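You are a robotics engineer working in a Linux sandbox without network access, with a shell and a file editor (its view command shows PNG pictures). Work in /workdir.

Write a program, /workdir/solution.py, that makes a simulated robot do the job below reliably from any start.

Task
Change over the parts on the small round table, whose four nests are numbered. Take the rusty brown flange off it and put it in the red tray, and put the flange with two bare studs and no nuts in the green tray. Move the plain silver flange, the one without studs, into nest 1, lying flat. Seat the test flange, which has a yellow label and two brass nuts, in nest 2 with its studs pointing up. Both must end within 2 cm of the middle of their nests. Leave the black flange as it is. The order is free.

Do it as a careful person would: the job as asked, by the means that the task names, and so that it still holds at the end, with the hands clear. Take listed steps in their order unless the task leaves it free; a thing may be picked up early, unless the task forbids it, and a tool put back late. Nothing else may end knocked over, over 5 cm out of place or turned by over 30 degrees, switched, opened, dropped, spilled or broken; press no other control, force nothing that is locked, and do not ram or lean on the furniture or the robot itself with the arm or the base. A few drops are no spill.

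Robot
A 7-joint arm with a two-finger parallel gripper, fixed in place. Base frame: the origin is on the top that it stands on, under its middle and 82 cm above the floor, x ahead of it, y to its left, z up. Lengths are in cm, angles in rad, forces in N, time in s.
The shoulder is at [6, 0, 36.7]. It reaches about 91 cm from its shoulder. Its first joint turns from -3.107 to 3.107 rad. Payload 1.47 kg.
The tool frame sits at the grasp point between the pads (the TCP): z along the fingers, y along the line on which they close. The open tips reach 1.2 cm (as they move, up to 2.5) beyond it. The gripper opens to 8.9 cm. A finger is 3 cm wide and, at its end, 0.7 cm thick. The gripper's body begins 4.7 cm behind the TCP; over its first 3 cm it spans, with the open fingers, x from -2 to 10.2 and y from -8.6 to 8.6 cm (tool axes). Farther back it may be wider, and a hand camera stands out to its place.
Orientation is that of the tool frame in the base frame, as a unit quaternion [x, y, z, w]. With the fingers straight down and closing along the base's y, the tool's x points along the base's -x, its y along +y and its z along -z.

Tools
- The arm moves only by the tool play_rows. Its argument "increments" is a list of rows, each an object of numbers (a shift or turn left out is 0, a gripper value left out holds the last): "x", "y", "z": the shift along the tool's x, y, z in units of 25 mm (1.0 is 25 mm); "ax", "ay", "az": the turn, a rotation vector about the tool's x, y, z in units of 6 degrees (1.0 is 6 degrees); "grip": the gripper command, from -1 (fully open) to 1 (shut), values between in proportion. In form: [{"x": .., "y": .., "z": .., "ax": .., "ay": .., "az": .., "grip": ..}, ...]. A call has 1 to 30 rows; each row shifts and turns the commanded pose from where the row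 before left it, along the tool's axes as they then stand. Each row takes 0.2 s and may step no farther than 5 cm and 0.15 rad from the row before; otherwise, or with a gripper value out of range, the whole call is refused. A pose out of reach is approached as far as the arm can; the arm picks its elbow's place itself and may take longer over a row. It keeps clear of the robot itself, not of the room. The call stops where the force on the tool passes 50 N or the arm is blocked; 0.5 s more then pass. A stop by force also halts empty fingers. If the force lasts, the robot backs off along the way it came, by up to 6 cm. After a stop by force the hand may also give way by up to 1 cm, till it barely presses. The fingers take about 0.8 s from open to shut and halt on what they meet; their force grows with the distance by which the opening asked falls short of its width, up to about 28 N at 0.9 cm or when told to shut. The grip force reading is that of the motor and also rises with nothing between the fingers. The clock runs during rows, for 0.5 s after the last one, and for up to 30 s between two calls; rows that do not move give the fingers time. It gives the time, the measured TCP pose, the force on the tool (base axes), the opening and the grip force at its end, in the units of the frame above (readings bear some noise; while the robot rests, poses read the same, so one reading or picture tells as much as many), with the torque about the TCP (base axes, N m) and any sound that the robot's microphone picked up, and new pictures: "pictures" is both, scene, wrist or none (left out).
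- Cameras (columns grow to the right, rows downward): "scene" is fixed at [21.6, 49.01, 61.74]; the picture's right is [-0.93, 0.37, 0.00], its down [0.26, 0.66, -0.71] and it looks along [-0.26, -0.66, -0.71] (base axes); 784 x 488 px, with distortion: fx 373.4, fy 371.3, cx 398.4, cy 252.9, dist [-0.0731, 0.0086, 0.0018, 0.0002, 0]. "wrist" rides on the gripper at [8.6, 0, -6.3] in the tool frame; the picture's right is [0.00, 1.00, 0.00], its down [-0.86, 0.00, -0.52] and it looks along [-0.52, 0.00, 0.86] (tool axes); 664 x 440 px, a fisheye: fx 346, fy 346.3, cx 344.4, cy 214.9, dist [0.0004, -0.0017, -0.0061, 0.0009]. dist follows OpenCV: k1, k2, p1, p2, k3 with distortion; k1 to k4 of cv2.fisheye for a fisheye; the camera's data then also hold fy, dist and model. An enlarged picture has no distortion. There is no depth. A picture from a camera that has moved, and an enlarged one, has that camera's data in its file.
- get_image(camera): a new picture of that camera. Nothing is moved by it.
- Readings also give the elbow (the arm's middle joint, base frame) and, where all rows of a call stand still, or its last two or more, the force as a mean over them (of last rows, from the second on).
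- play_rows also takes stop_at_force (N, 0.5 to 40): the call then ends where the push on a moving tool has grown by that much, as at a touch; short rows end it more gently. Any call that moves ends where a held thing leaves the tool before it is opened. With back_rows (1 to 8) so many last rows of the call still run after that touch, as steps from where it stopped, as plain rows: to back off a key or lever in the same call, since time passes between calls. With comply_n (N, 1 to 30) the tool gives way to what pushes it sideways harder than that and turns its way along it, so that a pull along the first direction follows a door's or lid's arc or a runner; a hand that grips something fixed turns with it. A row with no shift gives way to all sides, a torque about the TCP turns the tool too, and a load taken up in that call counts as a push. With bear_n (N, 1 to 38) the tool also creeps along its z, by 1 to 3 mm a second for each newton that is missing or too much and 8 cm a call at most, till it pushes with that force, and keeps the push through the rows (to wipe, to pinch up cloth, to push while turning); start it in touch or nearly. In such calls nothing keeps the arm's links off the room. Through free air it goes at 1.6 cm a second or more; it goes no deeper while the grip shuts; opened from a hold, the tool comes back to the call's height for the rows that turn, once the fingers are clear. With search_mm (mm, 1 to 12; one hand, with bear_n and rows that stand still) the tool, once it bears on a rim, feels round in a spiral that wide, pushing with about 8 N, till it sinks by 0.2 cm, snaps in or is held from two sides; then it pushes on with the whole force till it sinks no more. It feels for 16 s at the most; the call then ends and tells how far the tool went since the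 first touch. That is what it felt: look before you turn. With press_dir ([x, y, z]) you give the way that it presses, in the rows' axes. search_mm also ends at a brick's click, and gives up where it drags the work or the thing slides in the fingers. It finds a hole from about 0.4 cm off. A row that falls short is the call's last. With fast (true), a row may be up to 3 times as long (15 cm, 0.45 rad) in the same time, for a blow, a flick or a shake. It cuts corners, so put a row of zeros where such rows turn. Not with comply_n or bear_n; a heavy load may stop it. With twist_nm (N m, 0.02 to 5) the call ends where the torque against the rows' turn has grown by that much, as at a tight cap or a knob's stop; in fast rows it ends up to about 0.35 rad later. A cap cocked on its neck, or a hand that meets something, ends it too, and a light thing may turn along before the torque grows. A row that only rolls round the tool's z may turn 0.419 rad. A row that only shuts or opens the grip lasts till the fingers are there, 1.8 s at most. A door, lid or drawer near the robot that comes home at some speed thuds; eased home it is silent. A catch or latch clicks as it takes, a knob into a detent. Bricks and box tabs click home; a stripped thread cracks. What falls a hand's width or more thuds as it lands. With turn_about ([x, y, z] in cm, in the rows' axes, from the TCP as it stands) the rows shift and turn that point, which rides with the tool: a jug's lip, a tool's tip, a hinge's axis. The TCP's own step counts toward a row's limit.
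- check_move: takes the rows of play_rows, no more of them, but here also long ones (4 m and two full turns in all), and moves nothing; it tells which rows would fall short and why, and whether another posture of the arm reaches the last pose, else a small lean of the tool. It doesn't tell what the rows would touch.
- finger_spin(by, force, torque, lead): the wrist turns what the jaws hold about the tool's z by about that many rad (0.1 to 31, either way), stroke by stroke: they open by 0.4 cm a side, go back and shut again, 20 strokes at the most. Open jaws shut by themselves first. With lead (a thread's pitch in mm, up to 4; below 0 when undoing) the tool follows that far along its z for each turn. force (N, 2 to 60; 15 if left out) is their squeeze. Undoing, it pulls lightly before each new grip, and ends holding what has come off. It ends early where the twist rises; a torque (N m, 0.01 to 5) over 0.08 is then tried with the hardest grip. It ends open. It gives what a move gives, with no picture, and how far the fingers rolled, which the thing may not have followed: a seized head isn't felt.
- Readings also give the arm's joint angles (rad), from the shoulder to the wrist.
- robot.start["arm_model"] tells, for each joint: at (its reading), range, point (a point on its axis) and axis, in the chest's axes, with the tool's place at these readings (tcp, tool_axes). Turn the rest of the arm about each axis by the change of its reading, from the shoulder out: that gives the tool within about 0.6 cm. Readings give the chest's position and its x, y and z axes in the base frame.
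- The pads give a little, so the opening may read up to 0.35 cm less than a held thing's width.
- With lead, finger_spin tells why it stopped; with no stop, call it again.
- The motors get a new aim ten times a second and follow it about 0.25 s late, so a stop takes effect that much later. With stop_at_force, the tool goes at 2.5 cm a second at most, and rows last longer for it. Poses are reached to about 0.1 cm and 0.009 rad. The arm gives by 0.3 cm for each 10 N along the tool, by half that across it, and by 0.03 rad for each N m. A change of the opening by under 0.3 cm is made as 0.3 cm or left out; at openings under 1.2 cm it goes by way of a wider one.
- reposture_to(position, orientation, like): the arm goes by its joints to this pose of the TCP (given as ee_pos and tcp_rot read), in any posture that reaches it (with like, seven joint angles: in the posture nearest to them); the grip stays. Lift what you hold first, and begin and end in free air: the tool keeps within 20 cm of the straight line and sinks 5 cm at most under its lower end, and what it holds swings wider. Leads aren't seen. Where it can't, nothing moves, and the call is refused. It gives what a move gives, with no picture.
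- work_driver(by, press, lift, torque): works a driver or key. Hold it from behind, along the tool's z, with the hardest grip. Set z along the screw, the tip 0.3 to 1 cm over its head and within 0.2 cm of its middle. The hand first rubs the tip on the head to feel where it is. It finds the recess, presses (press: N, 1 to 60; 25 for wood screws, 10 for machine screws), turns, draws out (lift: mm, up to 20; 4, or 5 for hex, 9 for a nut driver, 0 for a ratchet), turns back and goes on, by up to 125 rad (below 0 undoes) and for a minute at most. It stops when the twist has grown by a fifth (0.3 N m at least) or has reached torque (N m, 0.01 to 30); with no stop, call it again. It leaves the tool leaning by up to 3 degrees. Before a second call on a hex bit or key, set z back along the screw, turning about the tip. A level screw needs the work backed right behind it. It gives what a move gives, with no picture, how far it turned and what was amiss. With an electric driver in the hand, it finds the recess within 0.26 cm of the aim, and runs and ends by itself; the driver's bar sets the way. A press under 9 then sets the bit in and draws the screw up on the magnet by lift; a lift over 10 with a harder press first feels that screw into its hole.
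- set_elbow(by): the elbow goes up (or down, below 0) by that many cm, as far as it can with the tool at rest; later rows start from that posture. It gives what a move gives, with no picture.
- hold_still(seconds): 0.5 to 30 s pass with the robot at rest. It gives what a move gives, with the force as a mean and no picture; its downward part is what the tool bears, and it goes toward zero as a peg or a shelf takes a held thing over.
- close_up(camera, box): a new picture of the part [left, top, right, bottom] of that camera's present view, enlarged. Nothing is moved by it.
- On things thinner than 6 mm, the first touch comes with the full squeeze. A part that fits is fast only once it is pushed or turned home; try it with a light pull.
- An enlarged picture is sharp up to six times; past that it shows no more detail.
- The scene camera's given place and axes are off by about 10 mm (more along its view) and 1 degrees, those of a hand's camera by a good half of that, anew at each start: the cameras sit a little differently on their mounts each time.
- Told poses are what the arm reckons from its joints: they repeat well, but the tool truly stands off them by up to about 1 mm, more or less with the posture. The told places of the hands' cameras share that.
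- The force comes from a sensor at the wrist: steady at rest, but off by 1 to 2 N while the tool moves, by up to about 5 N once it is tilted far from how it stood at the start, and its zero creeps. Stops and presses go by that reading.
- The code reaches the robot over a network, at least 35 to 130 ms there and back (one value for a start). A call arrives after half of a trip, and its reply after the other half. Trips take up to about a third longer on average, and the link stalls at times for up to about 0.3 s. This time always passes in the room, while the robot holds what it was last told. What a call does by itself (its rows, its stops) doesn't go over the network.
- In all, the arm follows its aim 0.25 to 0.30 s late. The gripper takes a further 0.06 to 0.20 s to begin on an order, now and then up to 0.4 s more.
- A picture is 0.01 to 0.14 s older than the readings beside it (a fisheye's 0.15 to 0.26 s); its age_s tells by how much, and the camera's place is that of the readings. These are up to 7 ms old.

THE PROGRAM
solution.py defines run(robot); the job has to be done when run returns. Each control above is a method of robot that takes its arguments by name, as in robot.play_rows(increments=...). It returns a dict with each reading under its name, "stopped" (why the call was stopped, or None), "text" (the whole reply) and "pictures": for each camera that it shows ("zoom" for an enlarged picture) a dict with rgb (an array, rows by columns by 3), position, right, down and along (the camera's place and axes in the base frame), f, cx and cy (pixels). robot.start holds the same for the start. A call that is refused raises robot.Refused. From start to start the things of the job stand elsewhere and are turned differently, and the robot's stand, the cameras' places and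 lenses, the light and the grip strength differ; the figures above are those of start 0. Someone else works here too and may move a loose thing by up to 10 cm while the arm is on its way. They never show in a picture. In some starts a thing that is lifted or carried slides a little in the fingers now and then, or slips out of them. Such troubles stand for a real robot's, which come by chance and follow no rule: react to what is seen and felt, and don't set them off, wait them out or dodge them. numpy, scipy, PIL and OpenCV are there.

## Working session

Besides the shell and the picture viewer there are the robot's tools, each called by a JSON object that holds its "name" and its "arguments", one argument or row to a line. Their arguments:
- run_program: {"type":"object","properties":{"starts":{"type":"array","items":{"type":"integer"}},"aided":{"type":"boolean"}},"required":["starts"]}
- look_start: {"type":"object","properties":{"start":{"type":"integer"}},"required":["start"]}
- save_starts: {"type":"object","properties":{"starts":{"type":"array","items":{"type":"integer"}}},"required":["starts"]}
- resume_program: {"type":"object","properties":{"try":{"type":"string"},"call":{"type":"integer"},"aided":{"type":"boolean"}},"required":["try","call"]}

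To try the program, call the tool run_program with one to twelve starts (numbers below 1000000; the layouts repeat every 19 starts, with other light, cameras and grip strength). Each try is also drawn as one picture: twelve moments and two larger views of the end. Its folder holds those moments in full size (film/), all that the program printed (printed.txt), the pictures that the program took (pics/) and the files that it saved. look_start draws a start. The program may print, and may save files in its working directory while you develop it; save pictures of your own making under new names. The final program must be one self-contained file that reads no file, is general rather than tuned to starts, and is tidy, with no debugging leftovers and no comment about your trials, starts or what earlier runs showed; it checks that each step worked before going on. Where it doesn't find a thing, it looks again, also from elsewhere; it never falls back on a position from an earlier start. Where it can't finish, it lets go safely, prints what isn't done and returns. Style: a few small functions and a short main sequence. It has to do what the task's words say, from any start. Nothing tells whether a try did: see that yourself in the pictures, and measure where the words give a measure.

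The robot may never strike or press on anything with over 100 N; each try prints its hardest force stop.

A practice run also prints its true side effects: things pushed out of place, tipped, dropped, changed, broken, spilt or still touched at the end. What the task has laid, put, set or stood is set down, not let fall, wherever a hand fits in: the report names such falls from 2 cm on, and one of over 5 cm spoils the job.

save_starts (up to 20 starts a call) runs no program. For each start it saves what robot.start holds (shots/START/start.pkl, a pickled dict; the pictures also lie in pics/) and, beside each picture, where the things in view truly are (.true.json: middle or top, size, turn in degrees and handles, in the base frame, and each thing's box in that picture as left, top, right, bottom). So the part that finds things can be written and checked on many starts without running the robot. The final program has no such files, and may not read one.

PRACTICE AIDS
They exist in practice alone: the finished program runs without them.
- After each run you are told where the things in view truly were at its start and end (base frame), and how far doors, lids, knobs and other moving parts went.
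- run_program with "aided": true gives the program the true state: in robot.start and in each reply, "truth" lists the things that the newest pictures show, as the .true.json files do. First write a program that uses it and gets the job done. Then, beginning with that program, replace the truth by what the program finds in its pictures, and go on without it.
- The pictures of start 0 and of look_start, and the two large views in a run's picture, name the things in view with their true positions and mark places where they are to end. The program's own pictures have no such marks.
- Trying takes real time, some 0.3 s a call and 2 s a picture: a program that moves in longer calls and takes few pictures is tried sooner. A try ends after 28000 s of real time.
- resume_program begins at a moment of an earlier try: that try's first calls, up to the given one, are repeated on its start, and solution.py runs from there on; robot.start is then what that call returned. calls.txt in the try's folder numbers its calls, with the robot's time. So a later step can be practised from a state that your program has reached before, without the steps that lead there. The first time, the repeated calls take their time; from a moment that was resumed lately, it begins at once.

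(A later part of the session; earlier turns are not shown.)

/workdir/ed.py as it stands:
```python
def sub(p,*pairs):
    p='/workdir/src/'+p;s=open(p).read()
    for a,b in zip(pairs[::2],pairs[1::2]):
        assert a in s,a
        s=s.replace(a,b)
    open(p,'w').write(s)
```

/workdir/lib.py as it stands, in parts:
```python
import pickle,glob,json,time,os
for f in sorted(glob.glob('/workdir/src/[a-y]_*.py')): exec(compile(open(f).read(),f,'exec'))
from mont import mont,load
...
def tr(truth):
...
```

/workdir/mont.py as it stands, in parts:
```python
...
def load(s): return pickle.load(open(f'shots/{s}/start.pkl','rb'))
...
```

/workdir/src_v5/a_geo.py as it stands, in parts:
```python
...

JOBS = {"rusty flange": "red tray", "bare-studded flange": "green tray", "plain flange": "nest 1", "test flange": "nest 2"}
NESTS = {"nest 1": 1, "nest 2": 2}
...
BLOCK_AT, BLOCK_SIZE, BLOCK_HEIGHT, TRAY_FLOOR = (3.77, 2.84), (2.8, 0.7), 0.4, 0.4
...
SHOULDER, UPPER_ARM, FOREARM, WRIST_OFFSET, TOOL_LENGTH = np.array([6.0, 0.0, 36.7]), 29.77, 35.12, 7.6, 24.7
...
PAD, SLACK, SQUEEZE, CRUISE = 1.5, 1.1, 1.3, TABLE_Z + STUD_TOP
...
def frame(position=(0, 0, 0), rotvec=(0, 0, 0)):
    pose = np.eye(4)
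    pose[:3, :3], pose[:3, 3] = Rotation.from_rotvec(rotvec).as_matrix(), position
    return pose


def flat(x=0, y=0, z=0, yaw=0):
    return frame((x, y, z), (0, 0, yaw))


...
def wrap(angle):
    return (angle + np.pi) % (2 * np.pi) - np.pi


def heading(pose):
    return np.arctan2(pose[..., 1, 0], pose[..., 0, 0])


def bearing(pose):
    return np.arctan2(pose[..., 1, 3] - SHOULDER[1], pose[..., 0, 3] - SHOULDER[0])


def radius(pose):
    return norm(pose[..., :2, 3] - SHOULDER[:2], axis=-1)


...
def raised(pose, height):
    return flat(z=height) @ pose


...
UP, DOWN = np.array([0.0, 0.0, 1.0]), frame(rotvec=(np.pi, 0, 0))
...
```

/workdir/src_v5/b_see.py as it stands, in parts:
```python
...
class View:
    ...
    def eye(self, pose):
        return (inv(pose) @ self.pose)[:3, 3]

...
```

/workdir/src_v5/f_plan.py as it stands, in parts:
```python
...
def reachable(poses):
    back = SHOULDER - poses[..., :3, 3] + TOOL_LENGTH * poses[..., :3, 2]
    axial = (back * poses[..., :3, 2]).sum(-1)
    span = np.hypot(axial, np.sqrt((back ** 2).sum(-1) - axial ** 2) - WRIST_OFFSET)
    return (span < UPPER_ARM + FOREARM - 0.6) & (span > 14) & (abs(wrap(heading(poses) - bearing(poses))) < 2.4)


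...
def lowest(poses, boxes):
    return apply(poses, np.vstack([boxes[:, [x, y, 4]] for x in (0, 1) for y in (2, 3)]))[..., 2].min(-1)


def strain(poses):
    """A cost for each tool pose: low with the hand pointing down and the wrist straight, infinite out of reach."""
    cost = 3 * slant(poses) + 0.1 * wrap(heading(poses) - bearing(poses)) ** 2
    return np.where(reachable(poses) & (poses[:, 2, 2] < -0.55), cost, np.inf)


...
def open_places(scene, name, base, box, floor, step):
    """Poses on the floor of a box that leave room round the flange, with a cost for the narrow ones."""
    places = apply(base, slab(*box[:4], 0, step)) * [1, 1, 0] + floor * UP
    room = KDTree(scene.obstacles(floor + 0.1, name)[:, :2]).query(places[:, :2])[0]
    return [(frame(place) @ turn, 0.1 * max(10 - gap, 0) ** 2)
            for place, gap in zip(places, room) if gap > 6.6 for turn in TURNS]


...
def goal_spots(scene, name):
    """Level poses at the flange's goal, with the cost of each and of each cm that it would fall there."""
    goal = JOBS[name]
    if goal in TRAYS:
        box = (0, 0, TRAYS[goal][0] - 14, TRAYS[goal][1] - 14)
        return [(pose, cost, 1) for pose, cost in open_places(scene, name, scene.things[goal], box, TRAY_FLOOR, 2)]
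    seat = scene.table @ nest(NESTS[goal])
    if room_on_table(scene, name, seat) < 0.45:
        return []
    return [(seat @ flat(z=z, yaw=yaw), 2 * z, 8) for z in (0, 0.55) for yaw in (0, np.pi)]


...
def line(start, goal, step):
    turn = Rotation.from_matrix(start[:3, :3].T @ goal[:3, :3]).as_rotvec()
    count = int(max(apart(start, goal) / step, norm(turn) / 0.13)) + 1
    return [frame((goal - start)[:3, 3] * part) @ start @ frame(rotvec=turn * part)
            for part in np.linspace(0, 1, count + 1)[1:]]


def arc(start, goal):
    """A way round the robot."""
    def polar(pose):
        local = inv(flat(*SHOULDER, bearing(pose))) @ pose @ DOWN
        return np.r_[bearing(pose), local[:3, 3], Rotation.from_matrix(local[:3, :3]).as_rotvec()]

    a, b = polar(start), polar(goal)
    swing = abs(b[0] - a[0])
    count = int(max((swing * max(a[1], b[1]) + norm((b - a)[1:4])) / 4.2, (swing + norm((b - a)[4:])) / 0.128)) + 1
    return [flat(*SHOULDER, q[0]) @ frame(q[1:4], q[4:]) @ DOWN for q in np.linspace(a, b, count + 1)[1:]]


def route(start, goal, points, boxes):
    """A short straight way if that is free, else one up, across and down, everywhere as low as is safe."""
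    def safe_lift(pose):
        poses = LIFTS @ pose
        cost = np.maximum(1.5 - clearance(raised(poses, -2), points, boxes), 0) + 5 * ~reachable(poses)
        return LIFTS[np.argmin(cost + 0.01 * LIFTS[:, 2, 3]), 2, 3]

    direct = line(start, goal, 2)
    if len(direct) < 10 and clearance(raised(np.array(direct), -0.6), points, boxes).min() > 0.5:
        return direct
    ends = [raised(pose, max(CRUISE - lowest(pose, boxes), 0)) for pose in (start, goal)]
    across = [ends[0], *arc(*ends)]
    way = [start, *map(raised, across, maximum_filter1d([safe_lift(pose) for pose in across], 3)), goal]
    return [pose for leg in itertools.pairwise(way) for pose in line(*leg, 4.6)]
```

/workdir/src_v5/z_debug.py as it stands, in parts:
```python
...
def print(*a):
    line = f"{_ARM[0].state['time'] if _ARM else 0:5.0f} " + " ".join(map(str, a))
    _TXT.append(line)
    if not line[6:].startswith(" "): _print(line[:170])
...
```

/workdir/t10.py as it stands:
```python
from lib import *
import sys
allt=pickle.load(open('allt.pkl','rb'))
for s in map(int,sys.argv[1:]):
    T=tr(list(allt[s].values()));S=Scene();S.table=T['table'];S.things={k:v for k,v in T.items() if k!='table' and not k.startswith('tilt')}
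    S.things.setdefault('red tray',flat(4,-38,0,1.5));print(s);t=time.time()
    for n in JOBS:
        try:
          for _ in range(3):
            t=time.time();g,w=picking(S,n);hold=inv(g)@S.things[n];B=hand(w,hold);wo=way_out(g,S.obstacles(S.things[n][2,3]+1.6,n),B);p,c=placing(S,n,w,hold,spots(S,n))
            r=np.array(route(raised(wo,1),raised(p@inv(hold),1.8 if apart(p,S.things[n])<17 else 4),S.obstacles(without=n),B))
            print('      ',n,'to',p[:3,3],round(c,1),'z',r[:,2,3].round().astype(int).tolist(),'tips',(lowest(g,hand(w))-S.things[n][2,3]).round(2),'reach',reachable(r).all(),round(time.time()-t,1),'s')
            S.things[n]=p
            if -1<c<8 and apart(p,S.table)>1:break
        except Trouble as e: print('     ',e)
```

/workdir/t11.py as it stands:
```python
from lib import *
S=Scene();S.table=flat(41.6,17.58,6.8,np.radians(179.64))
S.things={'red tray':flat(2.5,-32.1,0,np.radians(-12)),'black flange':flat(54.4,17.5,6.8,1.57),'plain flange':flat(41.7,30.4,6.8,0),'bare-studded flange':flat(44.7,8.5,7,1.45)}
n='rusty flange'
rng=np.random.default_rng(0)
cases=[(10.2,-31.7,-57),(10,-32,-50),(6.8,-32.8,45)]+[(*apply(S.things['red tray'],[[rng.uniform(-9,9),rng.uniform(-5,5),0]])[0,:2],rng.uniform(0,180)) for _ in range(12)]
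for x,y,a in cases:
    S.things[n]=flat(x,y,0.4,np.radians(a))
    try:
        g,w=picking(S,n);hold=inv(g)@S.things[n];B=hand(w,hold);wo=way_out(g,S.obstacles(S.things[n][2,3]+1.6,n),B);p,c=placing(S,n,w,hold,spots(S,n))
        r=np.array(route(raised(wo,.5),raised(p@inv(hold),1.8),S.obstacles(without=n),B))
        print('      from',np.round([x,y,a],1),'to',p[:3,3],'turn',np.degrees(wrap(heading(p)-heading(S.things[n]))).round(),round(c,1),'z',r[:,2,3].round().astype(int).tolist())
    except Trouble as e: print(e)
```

```bash
cd /workdir; python3 - <<'E'
from ed import sub
sub('a_geo.py','''JOBS = {"rusty flange": "red tray", "bare-studded flange": "green tray",''','''JOBS = {"bare-studded flange": "green tray", "rusty flange": "red tray",''',
'''def radius(pose):''','''def skew(pose):
    return wrap(heading(pose) - bearing(pose))


def radius(pose):''')
sub('f_plan.py','abs(wrap(heading(poses) - bearing(poses))) < 2.4','abs(skew(poses)) < 2.4',
'0.1 * wrap(heading(poses) - bearing(poses)) ** 2','0.1 * skew(poses) ** 2',
'''        return [(pose, cost, 1) for pose, cost in open_places(scene, name, scene.things[goal], box, TRAY_FLOOR, 2)]''',
'''        return [(pose, cost + 0.6 * abs(wrap(skew(pose) - skew(scene.things[name]))), 1)
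                for pose, cost in open_places(scene, name, scene.things[goal], box, TRAY_FLOOR, 2)]''',
'''"""Level poses at the flange's goal, with the cost of each and of each cm that it would fall there."""''',
'''"""Level poses at the flange's goal, with the cost of each and of each cm that it would fall there. In a tray,
    those that need little turning are best: they make for a short, low carry."""''')
E
python3 t11.py | grep -v "grasp cost"; for a in "0 1 2 3 4" "5 6 7 8 9" "10 11 12 13 14" "15 16 17 18"; do python3 t10.py $a > /tmp/t10_${a%% *}.txt & done; wait; cat /tmp/t10_{0,5,10,15}.txt | grep -v "grasp cost" | grep -v "plain\|test " | cut -c1-200
```

```text
      from [ 10.2 -31.7 -57. ] to [  6.41 -32.93   0.5 ] turn -3.0 0.6 z [4, 4]
      from [ 10 -32 -50] to [  4.46 -32.52   0.5 ] turn -10.0 0.6 z [4, 4, 4]
      from [  6.8 -32.8  45. ] to [ -1.41 -31.27   0.5 ] turn -15.0 0.1 z [4, 4, 4, 4, 4]
      from [  4.4 -34.9   7.4] to [  0.54 -31.68   0.5 ] turn -7.0 0.2 z [4, 4, 4]
      from [ -5.4 -27.2 164.3] to [  2.5 -32.1   0.5] turn 16.0 0.3 z [4, 4, 5, 5, 5]
      from [  4.9 -30.3  97.9] to [  0.96 -29.73   0.5 ] turn -8.0 0.2 z [4, 4]
      from [ 10.8 -30.6   0.5] to [  6.41 -32.93   0.5 ] turn -0.0 0.3 z [4, 4]
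      from [  7.8 -38.  131.3] to [  0.54 -31.68   0.5 ] turn -11.0 1.3 z [4, 4, 4, 4, 5]
      from [ -2.5 -27.3  97.5] to [  6.41 -32.93   0.5 ] turn 23.0 0.1 z [4, 4, 4, 4, 4]
      from [ -1.2 -32.1   5.1] to [  6.41 -32.93   0.5 ] turn 25.0 0.3 z [4, 4, 4, 4]
      from [ -3.8 -29.  116.5] to [ -1.41 -31.27   0.5 ] turn 4.0 0.2 z [4]
      from [  4.3 -33.7 179.5] to [  4.46 -32.52   0.5 ] turn 1.0 0.3 z [4]
      from [ 11.4 -32.1 117.1] to [  6.41 -32.93   0.5 ] turn 3.0 0.6 z [4, 4]
      from [  5.6 -33.9  24.3] to [  6.41 -32.93   0.5 ] turn 6.0 0.2 z [4]
      from [  6.5 -32.7  55.8] to [ -1.41 -31.27   0.5 ] turn -26.0 0.2 z [4, 4, 4, 4]
0
       bare-studded flange to [41.5 -2.5  7.5] -3.6 z [14, 14, 14, 14, 13, 13, 13, 12, 12, 12, 11] tips -0.4 reach True 0.6 s
       bare-studded flange to [20.66 27.4   0.68] 0.4 z [12, 12, 12, 12, 12, 12, 12, 12, 12, 12, 12, 12, 9, 6] tips -0.28 reach True 0.8 s
       rusty flange to [41.5 -2.5  7.5] -3.6 z [10, 10, 11, 11, 11, 11, 11, 11] tips -0.4 reach True 0.5 s
       rusty flange to [  5.03 -30.32   0.68] 0.3 z [12, 12, 12, 12, 12, 12, 12, 12, 12, 14, 14, 14, 14, 14, 14, 12, 9, 6] tips -0.28 reach True 0.6 s
1
       bare-studded flange to [41.5 -2.5  7.2] -3.9 z [10, 11, 11, 11, 11, 11] tips -0.1 reach True 0.4 s
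       bare-studded flange to [21.72 33.54  0.9 ] 0.6 z [12, 12, 12, 12, 12, 12, 12, 12, 12, 12, 12, 12, 9, 6] tips -0.5 reach True 0.6 s
       rusty flange to [41.5 -2.5  7.2] -3.9 z [12, 12, 12, 12, 12, 12, 12, 12, 12, 12, 12, 12, 12, 12, 11] tips -0.1 reach True 0.5 s
       rusty flange to [  2.94 -41.69   0.9 ] 0.5 z [12, 13, 13, 13, 13, 12, 12, 12, 12, 12, 12, 12, 14, 14, 14, 14, 14, 14, 12, 9, 6] tips -0.5 reach True 0.5 s
2
       bare-studded flange to [41.5 -2.5  7.6] -3.5 z [12, 12, 13, 13, 13, 13, 13, 13, 12, 12, 12, 12, 11] tips -0.5 reach True 0.7 s
       bare-studded flange to [22.62 21.38  0.78] 0.5 z [12, 12, 12, 12, 12, 12, 12, 12, 12, 12, 12, 12, 9, 6] tips -0.38 reach True 0.9 s
       rusty flange to [41.5 -2.5  7.5] -3.6 z [10, 10, 11, 11, 11, 11, 11] tips -0.4 reach True 0.6 s
       rusty flange to [  0.36 -37.6    0.68] 0.3 z [12, 12, 12, 12, 12, 12, 12, 12, 12, 12, 12, 14, 14, 14, 14, 14, 13, 9, 6] tips -0.28 reach True 0.8 s
3
       bare-studded flange to [41.5 17.5  7.4] -3.7 z [12, 12, 12, 12, 12, 12, 12, 12, 12, 12, 12, 12, 12, 12, 12, 12, 12, 11] tips -0.3 reach True 0.8 s
       bare-studded flange to [23.9 39.9  1.1] 0.8 z [12, 12, 12, 12, 12, 12, 12, 12, 12, 12, 9, 6] tips -0.7 reach True 1.0 s
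       rusty flange to [41.5 17.5  7.5] -3.6 z [10, 10, 11, 11, 11, 11, 11] tips -0.4 reach True 0.5 s
       rusty flange to [  4.58 -29.32   0.68] 0.4 z [12, 12, 14, 14, 14, 14, 13, 12, 12, 12, 12, 12, 12, 12, 14, 14, 14, 14, 14, 14, 14, 12, 12, 12, 9, 6] tips -0.28 reach True 0.9 s
4
       bare-studded flange to [27.16 39.79  0.7 ] 0.5 z [13, 13, 13, 13, 12, 12, 12, 12, 12, 12, 12, 12, 12, 12, 12, 12, 12, 9, 6] tips -0.3 reach True 0.6 s
       rusty flange to [41.5 -2.5  7.2] -3.9 z [10, 11, 11, 11, 11, 11] tips -0.1 reach True 0.4 s
       rusty flange to [  4.21 -35.25   0.9 ] 0.6 z [12, 12, 12, 12, 12, 12, 12, 12, 14, 14, 14, 14, 14, 14, 12, 9, 6] tips -0.5 reach True 0.6 s
5
       bare-studded flange to [41.5 17.5  7.2] -3.9 z [10, 10, 11, 11, 11, 11, 11, 11, 11] tips -0.1 reach True 0.6 s
       bare-studded flange to [25.49 46.11  0.9 ] 0.6 z [12, 12, 12, 12, 12, 12, 12, 12, 12, 12, 12, 12, 9, 6] tips -0.5 reach True 0.8 s
       rusty flange to [41.5 17.5  7.2] -3.9 z [10, 11, 11, 11, 11, 11] tips -0.1 reach True 0.6 s
       rusty flange to [  3.86 -39.99   0.9 ] 0.5 z [12, 12, 16, 20, 20, 20, 17, 14, 13, 12, 12, 12, 17, 21, 26, 30, 35, 39, 39, 39, 39, 39, 35, 31, 26, 22, 18, 14, 14, 14, 14, 14, 14, 10, 6] tips -0.
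6
       bare-studded flange to [41.5 17.5  7.2] -3.9 z [10, 11, 11, 11, 11, 11] tips -0.1 reach True 0.5 s
       bare-studded flange to [22.9 40.3  0.9] 0.6 z [12, 12, 12, 12, 12, 12, 12, 12, 12, 12, 9, 6] tips -0.5 reach True 0.6 s
       rusty flange to [41.5 17.5  7.2] -3.9 z [10, 10, 11, 11, 11, 11, 11, 11, 11] tips -0.1 reach True 0.6 s
       rusty flange to [  4.68 -35.93   0.9 ] 0.5 z [12, 12, 15, 18, 18, 18, 16, 14, 13, 12, 12, 12, 12, 17, 21, 26, 30, 35, 39, 39, 39, 39, 35, 31, 26, 22, 18, 14, 14, 14, 14, 14, 14, 13, 9, 6] tips 
7
       bare-studded flange to [41.5 17.5  7.4] -3.7 z [12, 12, 12, 13, 13, 13, 13, 13, 13, 12, 12, 12, 12, 12, 12, 11] tips -0.3 reach True 0.8 s
       bare-studded flange to [ 3.54 53.8   1.1 ] 0.8 z [12, 12, 12, 12, 12, 12, 12, 12, 12, 12, 12, 12, 12, 12, 12, 12, 12, 12, 12, 12, 9, 6] tips -0.7 reach True 1.0 s
       rusty flange to [41.5 17.5  7.2] -3.9 z [12, 12, 12, 12, 12, 12, 12, 12, 12, 12, 12, 12, 11] tips -0.1 reach True 0.7 s
       rusty flange to [  4.87 -30.56   0.9 ] 0.6 z [12, 12, 15, 18, 18, 18, 16, 14, 13, 12, 12, 12, 12, 12, 12, 12, 12, 14, 14, 14, 14, 14, 14, 13, 12, 9, 6] tips -0.5 reach True 0.8 s
8
       bare-studded flange to [41.5  2.5  7.2] -3.9 z [13, 13, 13, 12, 12, 12, 11] tips -0.1 reach True 0.5 s
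       bare-studded flange to [25.44 34.47  0.9 ] 0.6 z [12, 12, 12, 12, 12, 12, 12, 12, 12, 12, 12, 12, 9, 6] tips -0.5 reach True 0.6 s
       rusty flange to [41.5  2.5  7.6] -3.5 z [10, 10, 11, 11, 11, 11, 11, 11] tips -0.5 reach True 0.5 s
       rusty flange to [  4.28 -34.01   0.78] 0.4 z [12, 13, 13, 13, 12, 12, 12, 12, 12, 12, 14, 14, 14, 14, 14, 13, 9, 6] tips -0.38 reach True 0.7 s
9
       bare-studded flange to [41.5 -2.5  7.2] -3.7 z [13, 13, 13, 13, 12, 12, 12, 12, 12, 12, 11] tips -0.1 reach True 0.6 s
       bare-studded flange to [26.62 26.36  0.9 ] 0.6 z [12, 12, 12, 12, 12, 12, 12, 12, 12, 12, 9, 6] tips -0.5 reach True 0.7 s
       rusty flange to [41.5 -2.5  7.5] -3.6 z [10, 10, 11, 11, 11, 11, 11] tips -0.4 reach True 0.5 s
       rusty flange to [  3.59 -49.08   0.68] 0.2 z [12, 12, 13, 13, 13, 13, 12, 12, 12, 12, 12, 12, 12, 12, 14, 14, 14, 14, 14, 14, 14, 14, 12, 9, 6] tips -0.28 reach True 0.6 s
10
       bare-studded flange to [41.5 -2.5  7.2] -3.9 z [13, 13, 13, 13, 13, 13, 13, 12, 12, 12, 12, 11] tips -0.1 reach True 0.7 s
       bare-studded flange to [25.22 32.74  0.9 ] 0.6 z [12, 12, 12, 12, 12, 12, 12, 12, 12, 12, 12, 12, 9, 6] tips -0.5 reach True 0.7 s
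       rusty flange to [41.5 -2.5  7.6] -3.5 z [10, 10, 11, 11, 11, 11, 11] tips -0.5 reach True 0.6 s
       rusty flange to [  1.73 -53.26   0.78] 0.3 z [12, 12, 13, 13, 13, 13, 13, 12, 12, 12, 12, 12, 12, 12, 12, 12, 14, 14, 14, 14, 14, 14, 14, 14, 13, 12, 9, 6] tips -0.38 reach True 0.8 s
11
       bare-studded flange to [41.5 17.5  7.2] -3.6 z [13, 13, 13, 13, 12, 12, 12, 12, 12, 12, 12, 12, 12, 12, 12, 12, 12, 12, 11] tips -0.1 reach True 0.7 s
       bare-studded flange to [21.93 46.99  0.9 ] 0.7 z [12, 12, 12, 12, 12, 12, 12, 12, 12, 12, 12, 12, 12, 9, 6] tips -0.5 reach True 0.7 s
       rusty flange to [41.5 17.5  7.2] -3.9 z [10, 11, 11, 11, 11, 11] tips -0.1 reach True 0.4 s
       rusty flange to [  3.12 -37.33   0.9 ] 0.5 z [12, 12, 16, 20, 20, 20, 17, 14, 13, 12, 12, 12, 12, 17, 21, 26, 30, 35, 39, 39, 39, 39, 35, 30, 26, 21, 17, 12, 14, 14, 14, 14, 14, 12, 9, 6] tips 
12
       bare-studded flange to [41.5 -7.5  7.2] -3.9 z [13, 13, 13, 13, 12, 12, 11] tips -0.1 reach True 0.5 s
       bare-studded flange to [25.2 21.2  0.9] 0.5 z [12, 12, 12, 12, 12, 12, 12, 12, 12, 12, 12, 12, 9, 6] tips -0.5 reach True 0.6 s
       rusty flange to [41.5 -7.5  7.2] -3.9 z [12, 12, 12, 12, 12, 12, 12, 12, 12, 12, 12, 12, 12, 12, 11] tips -0.1 reach True 0.6 s
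       rusty flange to [  1.82 -36.92   0.9 ] 0.5 z [12, 12, 12, 12, 12, 12, 12, 12, 12, 14, 14, 14, 14, 14, 13, 9, 6] tips -0.5 reach True 0.6 s
13
       bare-studded flange to [77.05 18.35  7.2 ] -3.5 z [11, 11, 11, 11, 11, 11, 11] tips -0.1 reach True 0.9 s
       bare-studded flange to [64.39 44.93  0.9 ] 2.0 z [12, 12, 12, 12, 12, 12, 12, 12, 12, 9, 6] tips -0.5 reach True 1.2 s
       rusty flange to [30.58 20.41  0.5 ] 0.1 z [12, 12, 12, 13, 14, 14, 14, 14, 14, 14, 14, 14, 12, 12, 9, 6] tips -0.1 reach True 0.8 s
14
       bare-studded flange to [41.5  7.5  7.4] -3.7 z [12, 12, 12, 12, 12, 13, 13, 13, 13, 12, 12, 12, 12, 11] tips -0.3 reach True 0.8 s
       bare-studded flange to [19.33 27.5   1.1 ] 1.8 z [12, 12, 12, 12, 12, 12, 12, 12, 12, 12, 12, 9, 6] tips -0.7 reach True 1.9 s
       rusty flange to [41.5  7.5  7.2] -3.9 z [10, 11, 11, 11, 11, 11] tips -0.1 reach True 0.6 s
       rusty flange to [  4.13 -40.4    0.9 ] 0.6 z [12, 13, 14, 14, 14, 12, 12, 12, 12, 12, 12, 12, 12, 12, 14, 14, 14, 14, 14, 13, 9, 6] tips -0.5 reach True 0.8 s
15
       bare-studded flange to [ 47.5 -41.5   7.2] -3.9 z [10, 10, 11, 11, 11, 11, 11, 11, 11] tips -0.1 reach True 0.6 s
       bare-studded flange to [ 66.78 -12.04   0.9 ] 0.5 z [12, 12, 12, 12, 12, 12, 12, 12, 12, 12, 12, 9, 6] tips -0.5 reach True 0.6 s
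       rusty flange to [ 47.5 -41.5   7.2] -3.9 z [10, 10, 11, 11, 11, 11, 11, 11, 11] tips -0.1 reach True 0.5 s
       rusty flange to [29.62 -6.94  0.9 ] 0.6 z [12, 12, 12, 12, 12, 13, 13, 14, 14, 14, 14, 14, 14, 14, 13, 12, 12, 9, 6] tips -0.5 reach True 0.8 s
16
       bare-studded flange to [ 67.5 -41.5   7.2] -3.5 z [11, 11, 11, 11, 11, 11, 11, 11, 11] tips -0.1 reach True 0.8 s
       bare-studded flange to [ 86.42 -18.28   0.9 ] 3.9 z [13, 13, 13, 13, 13, 13, 13, 13, 13, 13, 13, 10, 7] tips -0.5 reach True 8.0 s
       rusty flange to [33.69  0.99  0.7 ] 0.5 z [12, 12, 12, 12, 12, 12, 12, 12, 13, 14, 14, 14, 14, 14, 14, 14, 13, 12, 12, 9, 6] tips -0.3 reach True 1.1 s
17
       bare-studded flange to [41.5  2.5  7.2] -3.9 z [13, 13, 13, 13, 13, 12, 12, 11] tips -0.1 reach True 0.6 s
       bare-studded flange to [25.04 38.49  0.9 ] 0.5 z [12, 12, 12, 12, 12, 12, 12, 12, 12, 12, 12, 12, 12, 12, 9, 6] tips -0.5 reach True 0.6 s
       rusty flange to [41.5  2.5  7.2] -3.9 z [10, 11, 11, 11, 11, 11] tips -0.1 reach True 0.5 s
       rusty flange to [  1.22 -48.03   0.9 ] 0.6 z [12, 12, 12, 13, 13, 13, 13, 13, 12, 12, 12, 12, 12, 12, 12, 12, 12, 12, 14, 14, 14, 14, 14, 14, 13, 9, 6] tips -0.5 reach True 0.7 s
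18
       bare-studded flange to [41.5  2.5  7.2] -3.9 z [15, 19, 19, 19, 19, 19, 16, 13, 13, 13, 12, 12, 12, 12, 12, 12, 11] tips -0.1 reach True 0.3 s
       bare-studded flange to [21.77 34.7   0.9 ] 0.5 z [12, 12, 12, 12, 12, 12, 12, 12, 12, 12, 12, 12, 9, 6] tips -0.5 reach True 0.3 s
       rusty flange to [41.5  2.5  7.2] -3.9 z [12, 12, 12, 12, 12, 12, 12, 12, 12, 12, 12, 12, 12, 12, 11] tips -0.1 reach True 0.4 s
       rusty flange to [  4.28 -34.01   0.9 ] 0.5 z [12, 13, 13, 13, 12, 12, 12, 12, 12, 12, 14, 14, 14, 14, 14, 13, 9, 6] tips -0.5 reach True 0.2 s
```

```bash
cd /workdir; sed 's#/workdir/src/#/workdir/src_v5/#' lib.py > lib5.py; sed 's/from lib import/from lib5 import/' t10.py > t10_5.py; python3 t10_5.py 5 6 11 3 | grep -v "grasp cost" | cut -c1-230; python3 - <<'E'
import pickle
from lib import *
allt=pickle.load(open('allt.pkl','rb'))
for s in (5,6,11,3,7):
    T=tr(list(allt[s].values()));print(s,T['table'][:3,3],np.degrees(heading(T['table'])).round(),T.get('red tray',np.eye(4))[:3,3])
E
grep -n "FIXTURES" -B1 -A6 src/a_geo.py | head -40
```

```text
5
       rusty flange to [41.5 17.5  7.2] -3.9 z [10, 11, 11, 11, 11, 11] tips -0.1 reach True 0.3 s
       rusty flange to [  4.28 -34.01   0.9 ] 0.5 z [12, 12, 15, 18, 18, 18, 16, 15, 15, 14, 12, 12, 12, 17, 21, 26, 30, 35, 39, 39, 39, 39, 35, 31, 26, 22, 18, 14, 14, 14, 14, 14, 14, 12, 9, 6] tips -0.5 reach True 0.3 s
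       bare-studded flange to [41.5 17.5  7.2] -3.9 z [10, 10, 11, 11, 11, 11, 11, 11, 11] tips -0.1 reach True 0.2 s
       bare-studded flange to [25.49 46.11  0.9 ] 0.5 z [12, 12, 12, 12, 12, 12, 12, 12, 12, 12, 12, 12, 9, 6] tips -0.5 reach True 0.3 s
       plain flange to [28.7  17.5   7.45] 2.0 z [12, 12, 12, 12, 12, 12, 13, 13, 13, 13, 13, 13, 13, 13, 13, 13, 13] tips -0.1 reach True 0.4 s
       test flange to [41.5  4.7  6.9] 1.1 z [8, 12, 12, 12, 12, 12, 12, 12, 12, 12, 12, 12, 12, 13, 13, 13, 13, 13, 13] tips -0.1 reach True 0.5 s
6
       rusty flange to [41.5 17.5  7.2] -3.9 z [10, 10, 11, 11, 11, 11, 11, 11, 11] tips -0.1 reach True 0.2 s
       rusty flange to [  6.24 -30.14   0.9 ] 0.5 z [15, 15, 16, 18, 18, 18, 16, 15, 15, 14, 12, 12, 12, 12, 12, 12, 12, 14, 14, 14, 14, 14, 14, 14, 12, 9, 6] tips -0.5 reach True 0.3 s
       bare-studded flange to [41.5 17.5  7.2] -3.9 z [10, 11, 11, 11, 11, 11] tips -0.1 reach True 0.2 s
       bare-studded flange to [22.9 40.3  0.9] 0.5 z [12, 12, 12, 12, 12, 12, 12, 12, 12, 12, 9, 6] tips -0.5 reach True 0.3 s
       plain flange to [28.7 17.5  6.9] 0.8 z [12, 12, 12, 12, 12, 12, 12, 12, 12, 12, 12, 13, 13, 13, 13, 13] tips -0.1 reach True 0.3 s
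       test flange to [41.5  4.7  6.9] 1.1 z [8, 12, 12, 12, 12, 12, 12, 12, 12, 12, 12, 12, 13, 13, 13, 13, 13, 13] tips -0.1 reach True 0.5 s
11
       rusty flange to [41.5 17.5  7.2] -3.9 z [10, 11, 11, 11, 11, 11] tips -0.1 reach True 0.2 s
       rusty flange to [  3.12 -37.33   0.9 ] 0.5 z [12, 13, 15, 17, 20, 20, 20, 17, 15, 15, 13, 12, 12, 12, 12, 17, 21, 26, 30, 35, 39, 39, 39, 39, 35, 30, 26, 21, 17, 12, 14, 14, 14, 14, 14, 12, 9, 6] tips -0.5 reach True 0.3 s
       bare-studded flange to [41.5 17.5  7.2] -3.9 z [10, 10, 11, 11, 11, 11, 11] tips -0.1 reach True 0.2 s
       bare-studded flange to [22.27 43.01  0.9 ] 0.5 z [12, 12, 12, 12, 12, 12, 12, 12, 12, 12, 12, 9, 6] tips -0.5 reach True 0.2 s
       plain flange to [28.7 17.5  6.9] 0.8 z [12, 12, 12, 12, 12, 12, 12, 12, 12, 12, 12, 13, 13, 13, 13, 13] tips -0.1 reach True 0.2 s
       test flange to [41.5  4.7  6.9] 1.1 z [8, 12, 12, 12, 12, 12, 12, 12, 12, 12, 12, 12, 12, 12, 12, 13, 13, 13, 13, 13, 13, 13] tips -0.1 reach True 0.4 s
3
       rusty flange to [41.5 17.5  7.5] -3.6 z [10, 10, 11, 11, 11, 11, 11] tips -0.4 reach True 0.3 s
       rusty flange to [  3.3  -31.84   0.68] 0.2 z [15, 15, 16, 18, 18, 18, 15, 15, 15, 13, 12, 12, 12, 12, 14, 14, 14, 14, 14, 14, 14, 14, 12, 12, 9, 6] tips -0.28 reach True 0.4 s
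       bare-studded flange to [41.5 17.5  7.4] -3.7 z [12, 12, 12, 12, 12, 12, 12, 12, 12, 12, 12, 12, 12, 12, 12, 12, 12, 11] tips -0.3 reach True 0.3 s
       bare-studded flange to [23.9 39.9  1.1] 0.7 z [12, 12, 12, 12, 12, 12, 12, 12, 12, 12, 9, 6] tips -0.7 reach True 0.3 s
       plain flange to [28.7  17.5   7.45] 2.0 z [12, 12, 12, 12, 12, 12, 13, 13, 13, 13, 13, 13, 13, 13, 13, 13, 13] tips -0.1 reach True 0.4 s
       test flange to [41.5  4.7  6.9] 1.1 z [8, 12, 12, 12, 12, 12, 12, 12, 12, 12, 12, 12, 12, 12, 13, 13, 13, 13, 13, 13, 13] tips -0.1 reach True 0.5 s
5 [41.5 17.5  6.8] -180.0 [0. 0. 0.]
6 [41.5 17.5  6.8] -180.0 [  5.2 -34.    0. ]
11 [41.5 17.5  6.8] -180.0 [  2.6 -35.4   0. ]
3 [41.5 17.5  6.8] -180.0 [  7.1 -30.6   0. ]
7 [41.5 17.5  6.8] -180.0 [  2.5 -32.1   0. ]
175-SENSOR = apply(flat(z=TABLE_Z, yaw=0.75 * np.pi), np.vstack([slab(*box, 0.75) for box in SENSOR_BOXES]))
176:FIXTURES = np.vstack([SENSOR, *[circle(r, TABLE_Z * UP, 1)[:, 0] for r in (TABLE_R, 17, 14, 11, 8, 5)],
177-                      circle(TABLE_R, (TABLE_Z - 1.3) * UP, 1)[:, 0], circle(HUB_R, (TABLE_Z + HUB_HEIGHT) * UP, 1)[:, 0],
178-                      BLOCKS[:, 0] + (TABLE_Z + BLOCK_HEIGHT) * UP, wall(circle(CUP_R, step=0.8), CUP),
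179-                      wall(rectangle(*GREY_TRAY[2:4], 0.8), [*GREY_TRAY[:2], GREY_TRAY[4]]),
180-                      *[slab(*box, 1.3 if box[2] < 12 else 2.5) for box in EQUIPMENT],
181-                      wall(rectangle(*PRESSES[2:4], 3), [*PRESSES[:2], PRESSES[4]])[::2]]) - TABLE_Z * UP
182-
```

```bash
cd /workdir; python3 - <<'E'
from ed import sub
sub('f_plan.py','''def arc(start, goal):
    """A way round the robot."""''','''def arc(start, goal, bow):
    """A way round the robot, bowed towards it by so much."""''',
'''    return [flat(*SHOULDER, q[0]) @ frame(q[1:4], q[4:]) @ DOWN for q in np.linspace(a, b, count + 1)[1:]]''',
'''    steps = np.linspace(a, b, count + 1)
    steps[:, 1] -= bow * np.sin(np.linspace(0, np.pi, count + 1))
    return [flat(*SHOULDER, q[0]) @ frame(q[1:4], q[4:]) @ DOWN for q in steps]''',
'''    direct = line(start, goal, 2)
''','''    def over(bow):
        across = arc(*[raised(pose, max(CRUISE - lowest(pose, boxes), 0)) for pose in (start, goal)], bow)
        across = list(map(raised, across, maximum_filter1d([safe_lift(pose) for pose in across], 3)))
        return max(pose[2, 3] for pose in across) + 0.5 * bow, [start, *across, goal]

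    direct = line(start, goal, 2)
''',
'''    ends = [raised(pose, max(CRUISE - lowest(pose, boxes), 0)) for pose in (start, goal)]
    across = [ends[0], *arc(*ends)]
    way = [start, *map(raised, across, maximum_filter1d([safe_lift(pose) for pose in across], 3)), goal]
''','''    way = min(map(over, (0, 5)), key=lambda option: option[0])[1]
''')
E
sed -n '/^def arc/,$p' src/f_plan.py; for a in "0 1 2 3 4" "5 6 7 8 9" "10 11 12 13 14" "15 16 17 18"; do python3 t10.py $a > /tmp/t10_${a%% *}.txt & done; wait; cat /tmp/t10_{0,5,10,15}.txt | grep -v "grasp cost" | python3 -c "
import sys,re,ast
for l in sys.stdin:
    m=re.search(r'(\w+) flange to.*z (\[.*?\]) .*reach (\w+) (.*) s',l)
    if m: z=ast.literal_eval(m[2]); print(f' {m[1][:4]} {max(z)}/{len(z)}{\"\" if m[3]==\"True\" else \"!\"}',end='')
    else: print('\n'+l.strip(),end='')
"
```

```text
def arc(start, goal, bow):
    """A way round the robot, bowed towards it by so much."""
    def polar(pose):
        local = inv(flat(*SHOULDER, bearing(pose))) @ pose @ DOWN
        return np.r_[bearing(pose), local[:3, 3], Rotation.from_matrix(local[:3, :3]).as_rotvec()]

    a, b = polar(start), polar(goal)
    swing = abs(b[0] - a[0])
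    count = int(max((swing * max(a[1], b[1]) + norm((b - a)[1:4])) / 4.2, (swing + norm((b - a)[4:])) / 0.128)) + 1
    steps = np.linspace(a, b, count + 1)
    steps[:, 1] -= bow * np.sin(np.linspace(0, np.pi, count + 1))
    return [flat(*SHOULDER, q[0]) @ frame(q[1:4], q[4:]) @ DOWN for q in steps]


def route(start, goal, points, boxes):
    """A short straight way if that is free, else one up, across and down, everywhere as low as is safe."""
    def safe_lift(pose):
        poses = LIFTS @ pose
        cost = np.maximum(1.5 - clearance(raised(poses, -2), points, boxes), 0) + 5 * ~reachable(poses)
        return LIFTS[np.argmin(cost + 0.01 * LIFTS[:, 2, 3]), 2, 3]

    def over(bow):
        across = arc(*[raised(pose, max(CRUISE - lowest(pose, boxes), 0)) for pose in (start, goal)], bow)
        across = list(map(raised, across, maximum_filter1d([safe_lift(pose) for pose in across], 3)))
        return max(pose[2, 3] for pose in across) + 0.5 * bow, [start, *across, goal]

    direct = line(start, goal, 2)
    if len(direct) < 10 and clearance(raised(np.array(direct), -0.6), points, boxes).min() > 0.5:
        return direct
    way = min(map(over, (0, 5)), key=lambda option: option[0])[1]
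    return [pose for leg in itertools.pairwise(way) for pose in line(*leg, 4.6)]

0 stud 14/11 stud 12/14 rust 11/8 rust 14/18 plai 13/15 test 13/28
1 stud 11/6 stud 12/14 rust 12/15 rust 14/21 plai 13/15 test 13/25
2 stud 13/13 stud 12/14 rust 11/7 rust 14/19 plai 13/15 test 15/26
3 stud 12/18 stud 12/12 rust 11/7 rust 14/26 plai 13/17 test 13/21
4 stud 13/19 rust 11/6 rust 14/17 plai 13/15 test 13/22
5 stud 11/9 stud 12/14 rust 11/6 rust 14/23 plai 13/17 test 13/19
6 stud 11/6 stud 12/12 rust 11/9 rust 14/24 plai 13/16 test 13/18
7 stud 13/16 stud 12/22 rust 12/13 rust 14/25 plai 13/16 test 15/18
8 stud 13/7 stud 12/14 rust 11/8 rust 14/18 plai 13/19 test 13/26
9 stud 13/11 stud 12/12 rust 11/7 rust 14/25 plai 13/15 test 15/25
10 stud 13/12 stud 12/14 rust 11/7 rust 14/28 plai 13/22 test 13/26
11 stud 13/19 stud 12/15 rust 11/6 rust 14/24 plai 13/16 test 13/22
12 stud 13/7 stud 12/14 rust 12/15 rust 14/17 plai 13/15 test 13/30
13 stud 11/7 stud 12/11 rust 14/16 plai 13/15
the hand can't get at the test flange
14 stud 13/14 stud 12/13 rust 11/6 rust 14/22 plai 13/15 test 13/21
15 stud 11/9 stud 12/13 rust 11/9 rust 14/19 plai 13/15 test 6/6 test 13/29
16 stud 11/9 stud 13/13 rust 14/21 plai 13/15 test 13/21
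17 stud 13/8 stud 12/16 rust 11/6 rust 14/27 plai 13/19 test 13/25
18 stud 19/17 stud 12/14 rust 12/15 rust 14/18 plai 13/19 test 13/23
```

```bash
cd /workdir; python3 - <<'E'
from ed import sub
sub('f_plan.py','''        across = list(map(raised, across, maximum_filter1d([safe_lift(pose) for pose in across], 3)))
        return max(pose[2, 3] for pose in across) + 0.5 * bow, [start, *across, goal]''',
'''        across = np.array([*map(raised, across, maximum_filter1d([safe_lift(pose) for pose in across], 3))])
        return across[:, 2, 3].max() + 0.5 * bow + 30 * (~reachable(across)).any(), [start, *across, goal]''')
E
python3 t10.py 5 | grep -v "grasp cost" | cut -c1-200; cat src/zz_opts.py; ./build.sh
```

```text
5
       bare-studded flange to [41.5 17.5  7.2] -3.9 z [10, 10, 11, 11, 11, 11, 11, 11, 11] tips -0.1 reach True 0.3 s
       bare-studded flange to [25.49 46.11  0.9 ] 0.6 z [12, 12, 12, 12, 12, 12, 12, 12, 12, 12, 12, 12, 9, 6] tips -0.5 reach True 0.4 s
       rusty flange to [41.5 17.5  7.2] -3.9 z [10, 11, 11, 11, 11, 11] tips -0.1 reach True 0.3 s
       rusty flange to [  3.86 -39.99   0.9 ] 0.5 z [12, 12, 13, 13, 13, 13, 12, 12, 12, 12, 12, 12, 12, 12, 12, 14, 14, 14, 14, 14, 13, 9, 6] tips -0.5 reach True 0.4 s
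       plain flange to [28.7  17.5   7.45] 2.0 z [12, 12, 12, 12, 12, 12, 13, 13, 13, 13, 13, 13, 13, 13, 13, 13, 13] tips -0.1 reach True 0.5 s
       test flange to [41.5  4.7  6.9] 1.1 z [8, 12, 12, 12, 12, 12, 12, 12, 12, 12, 12, 12, 12, 13, 13, 13, 13, 13, 13] tips -0.1 reach True 0.7 s
1165 solution.py
```

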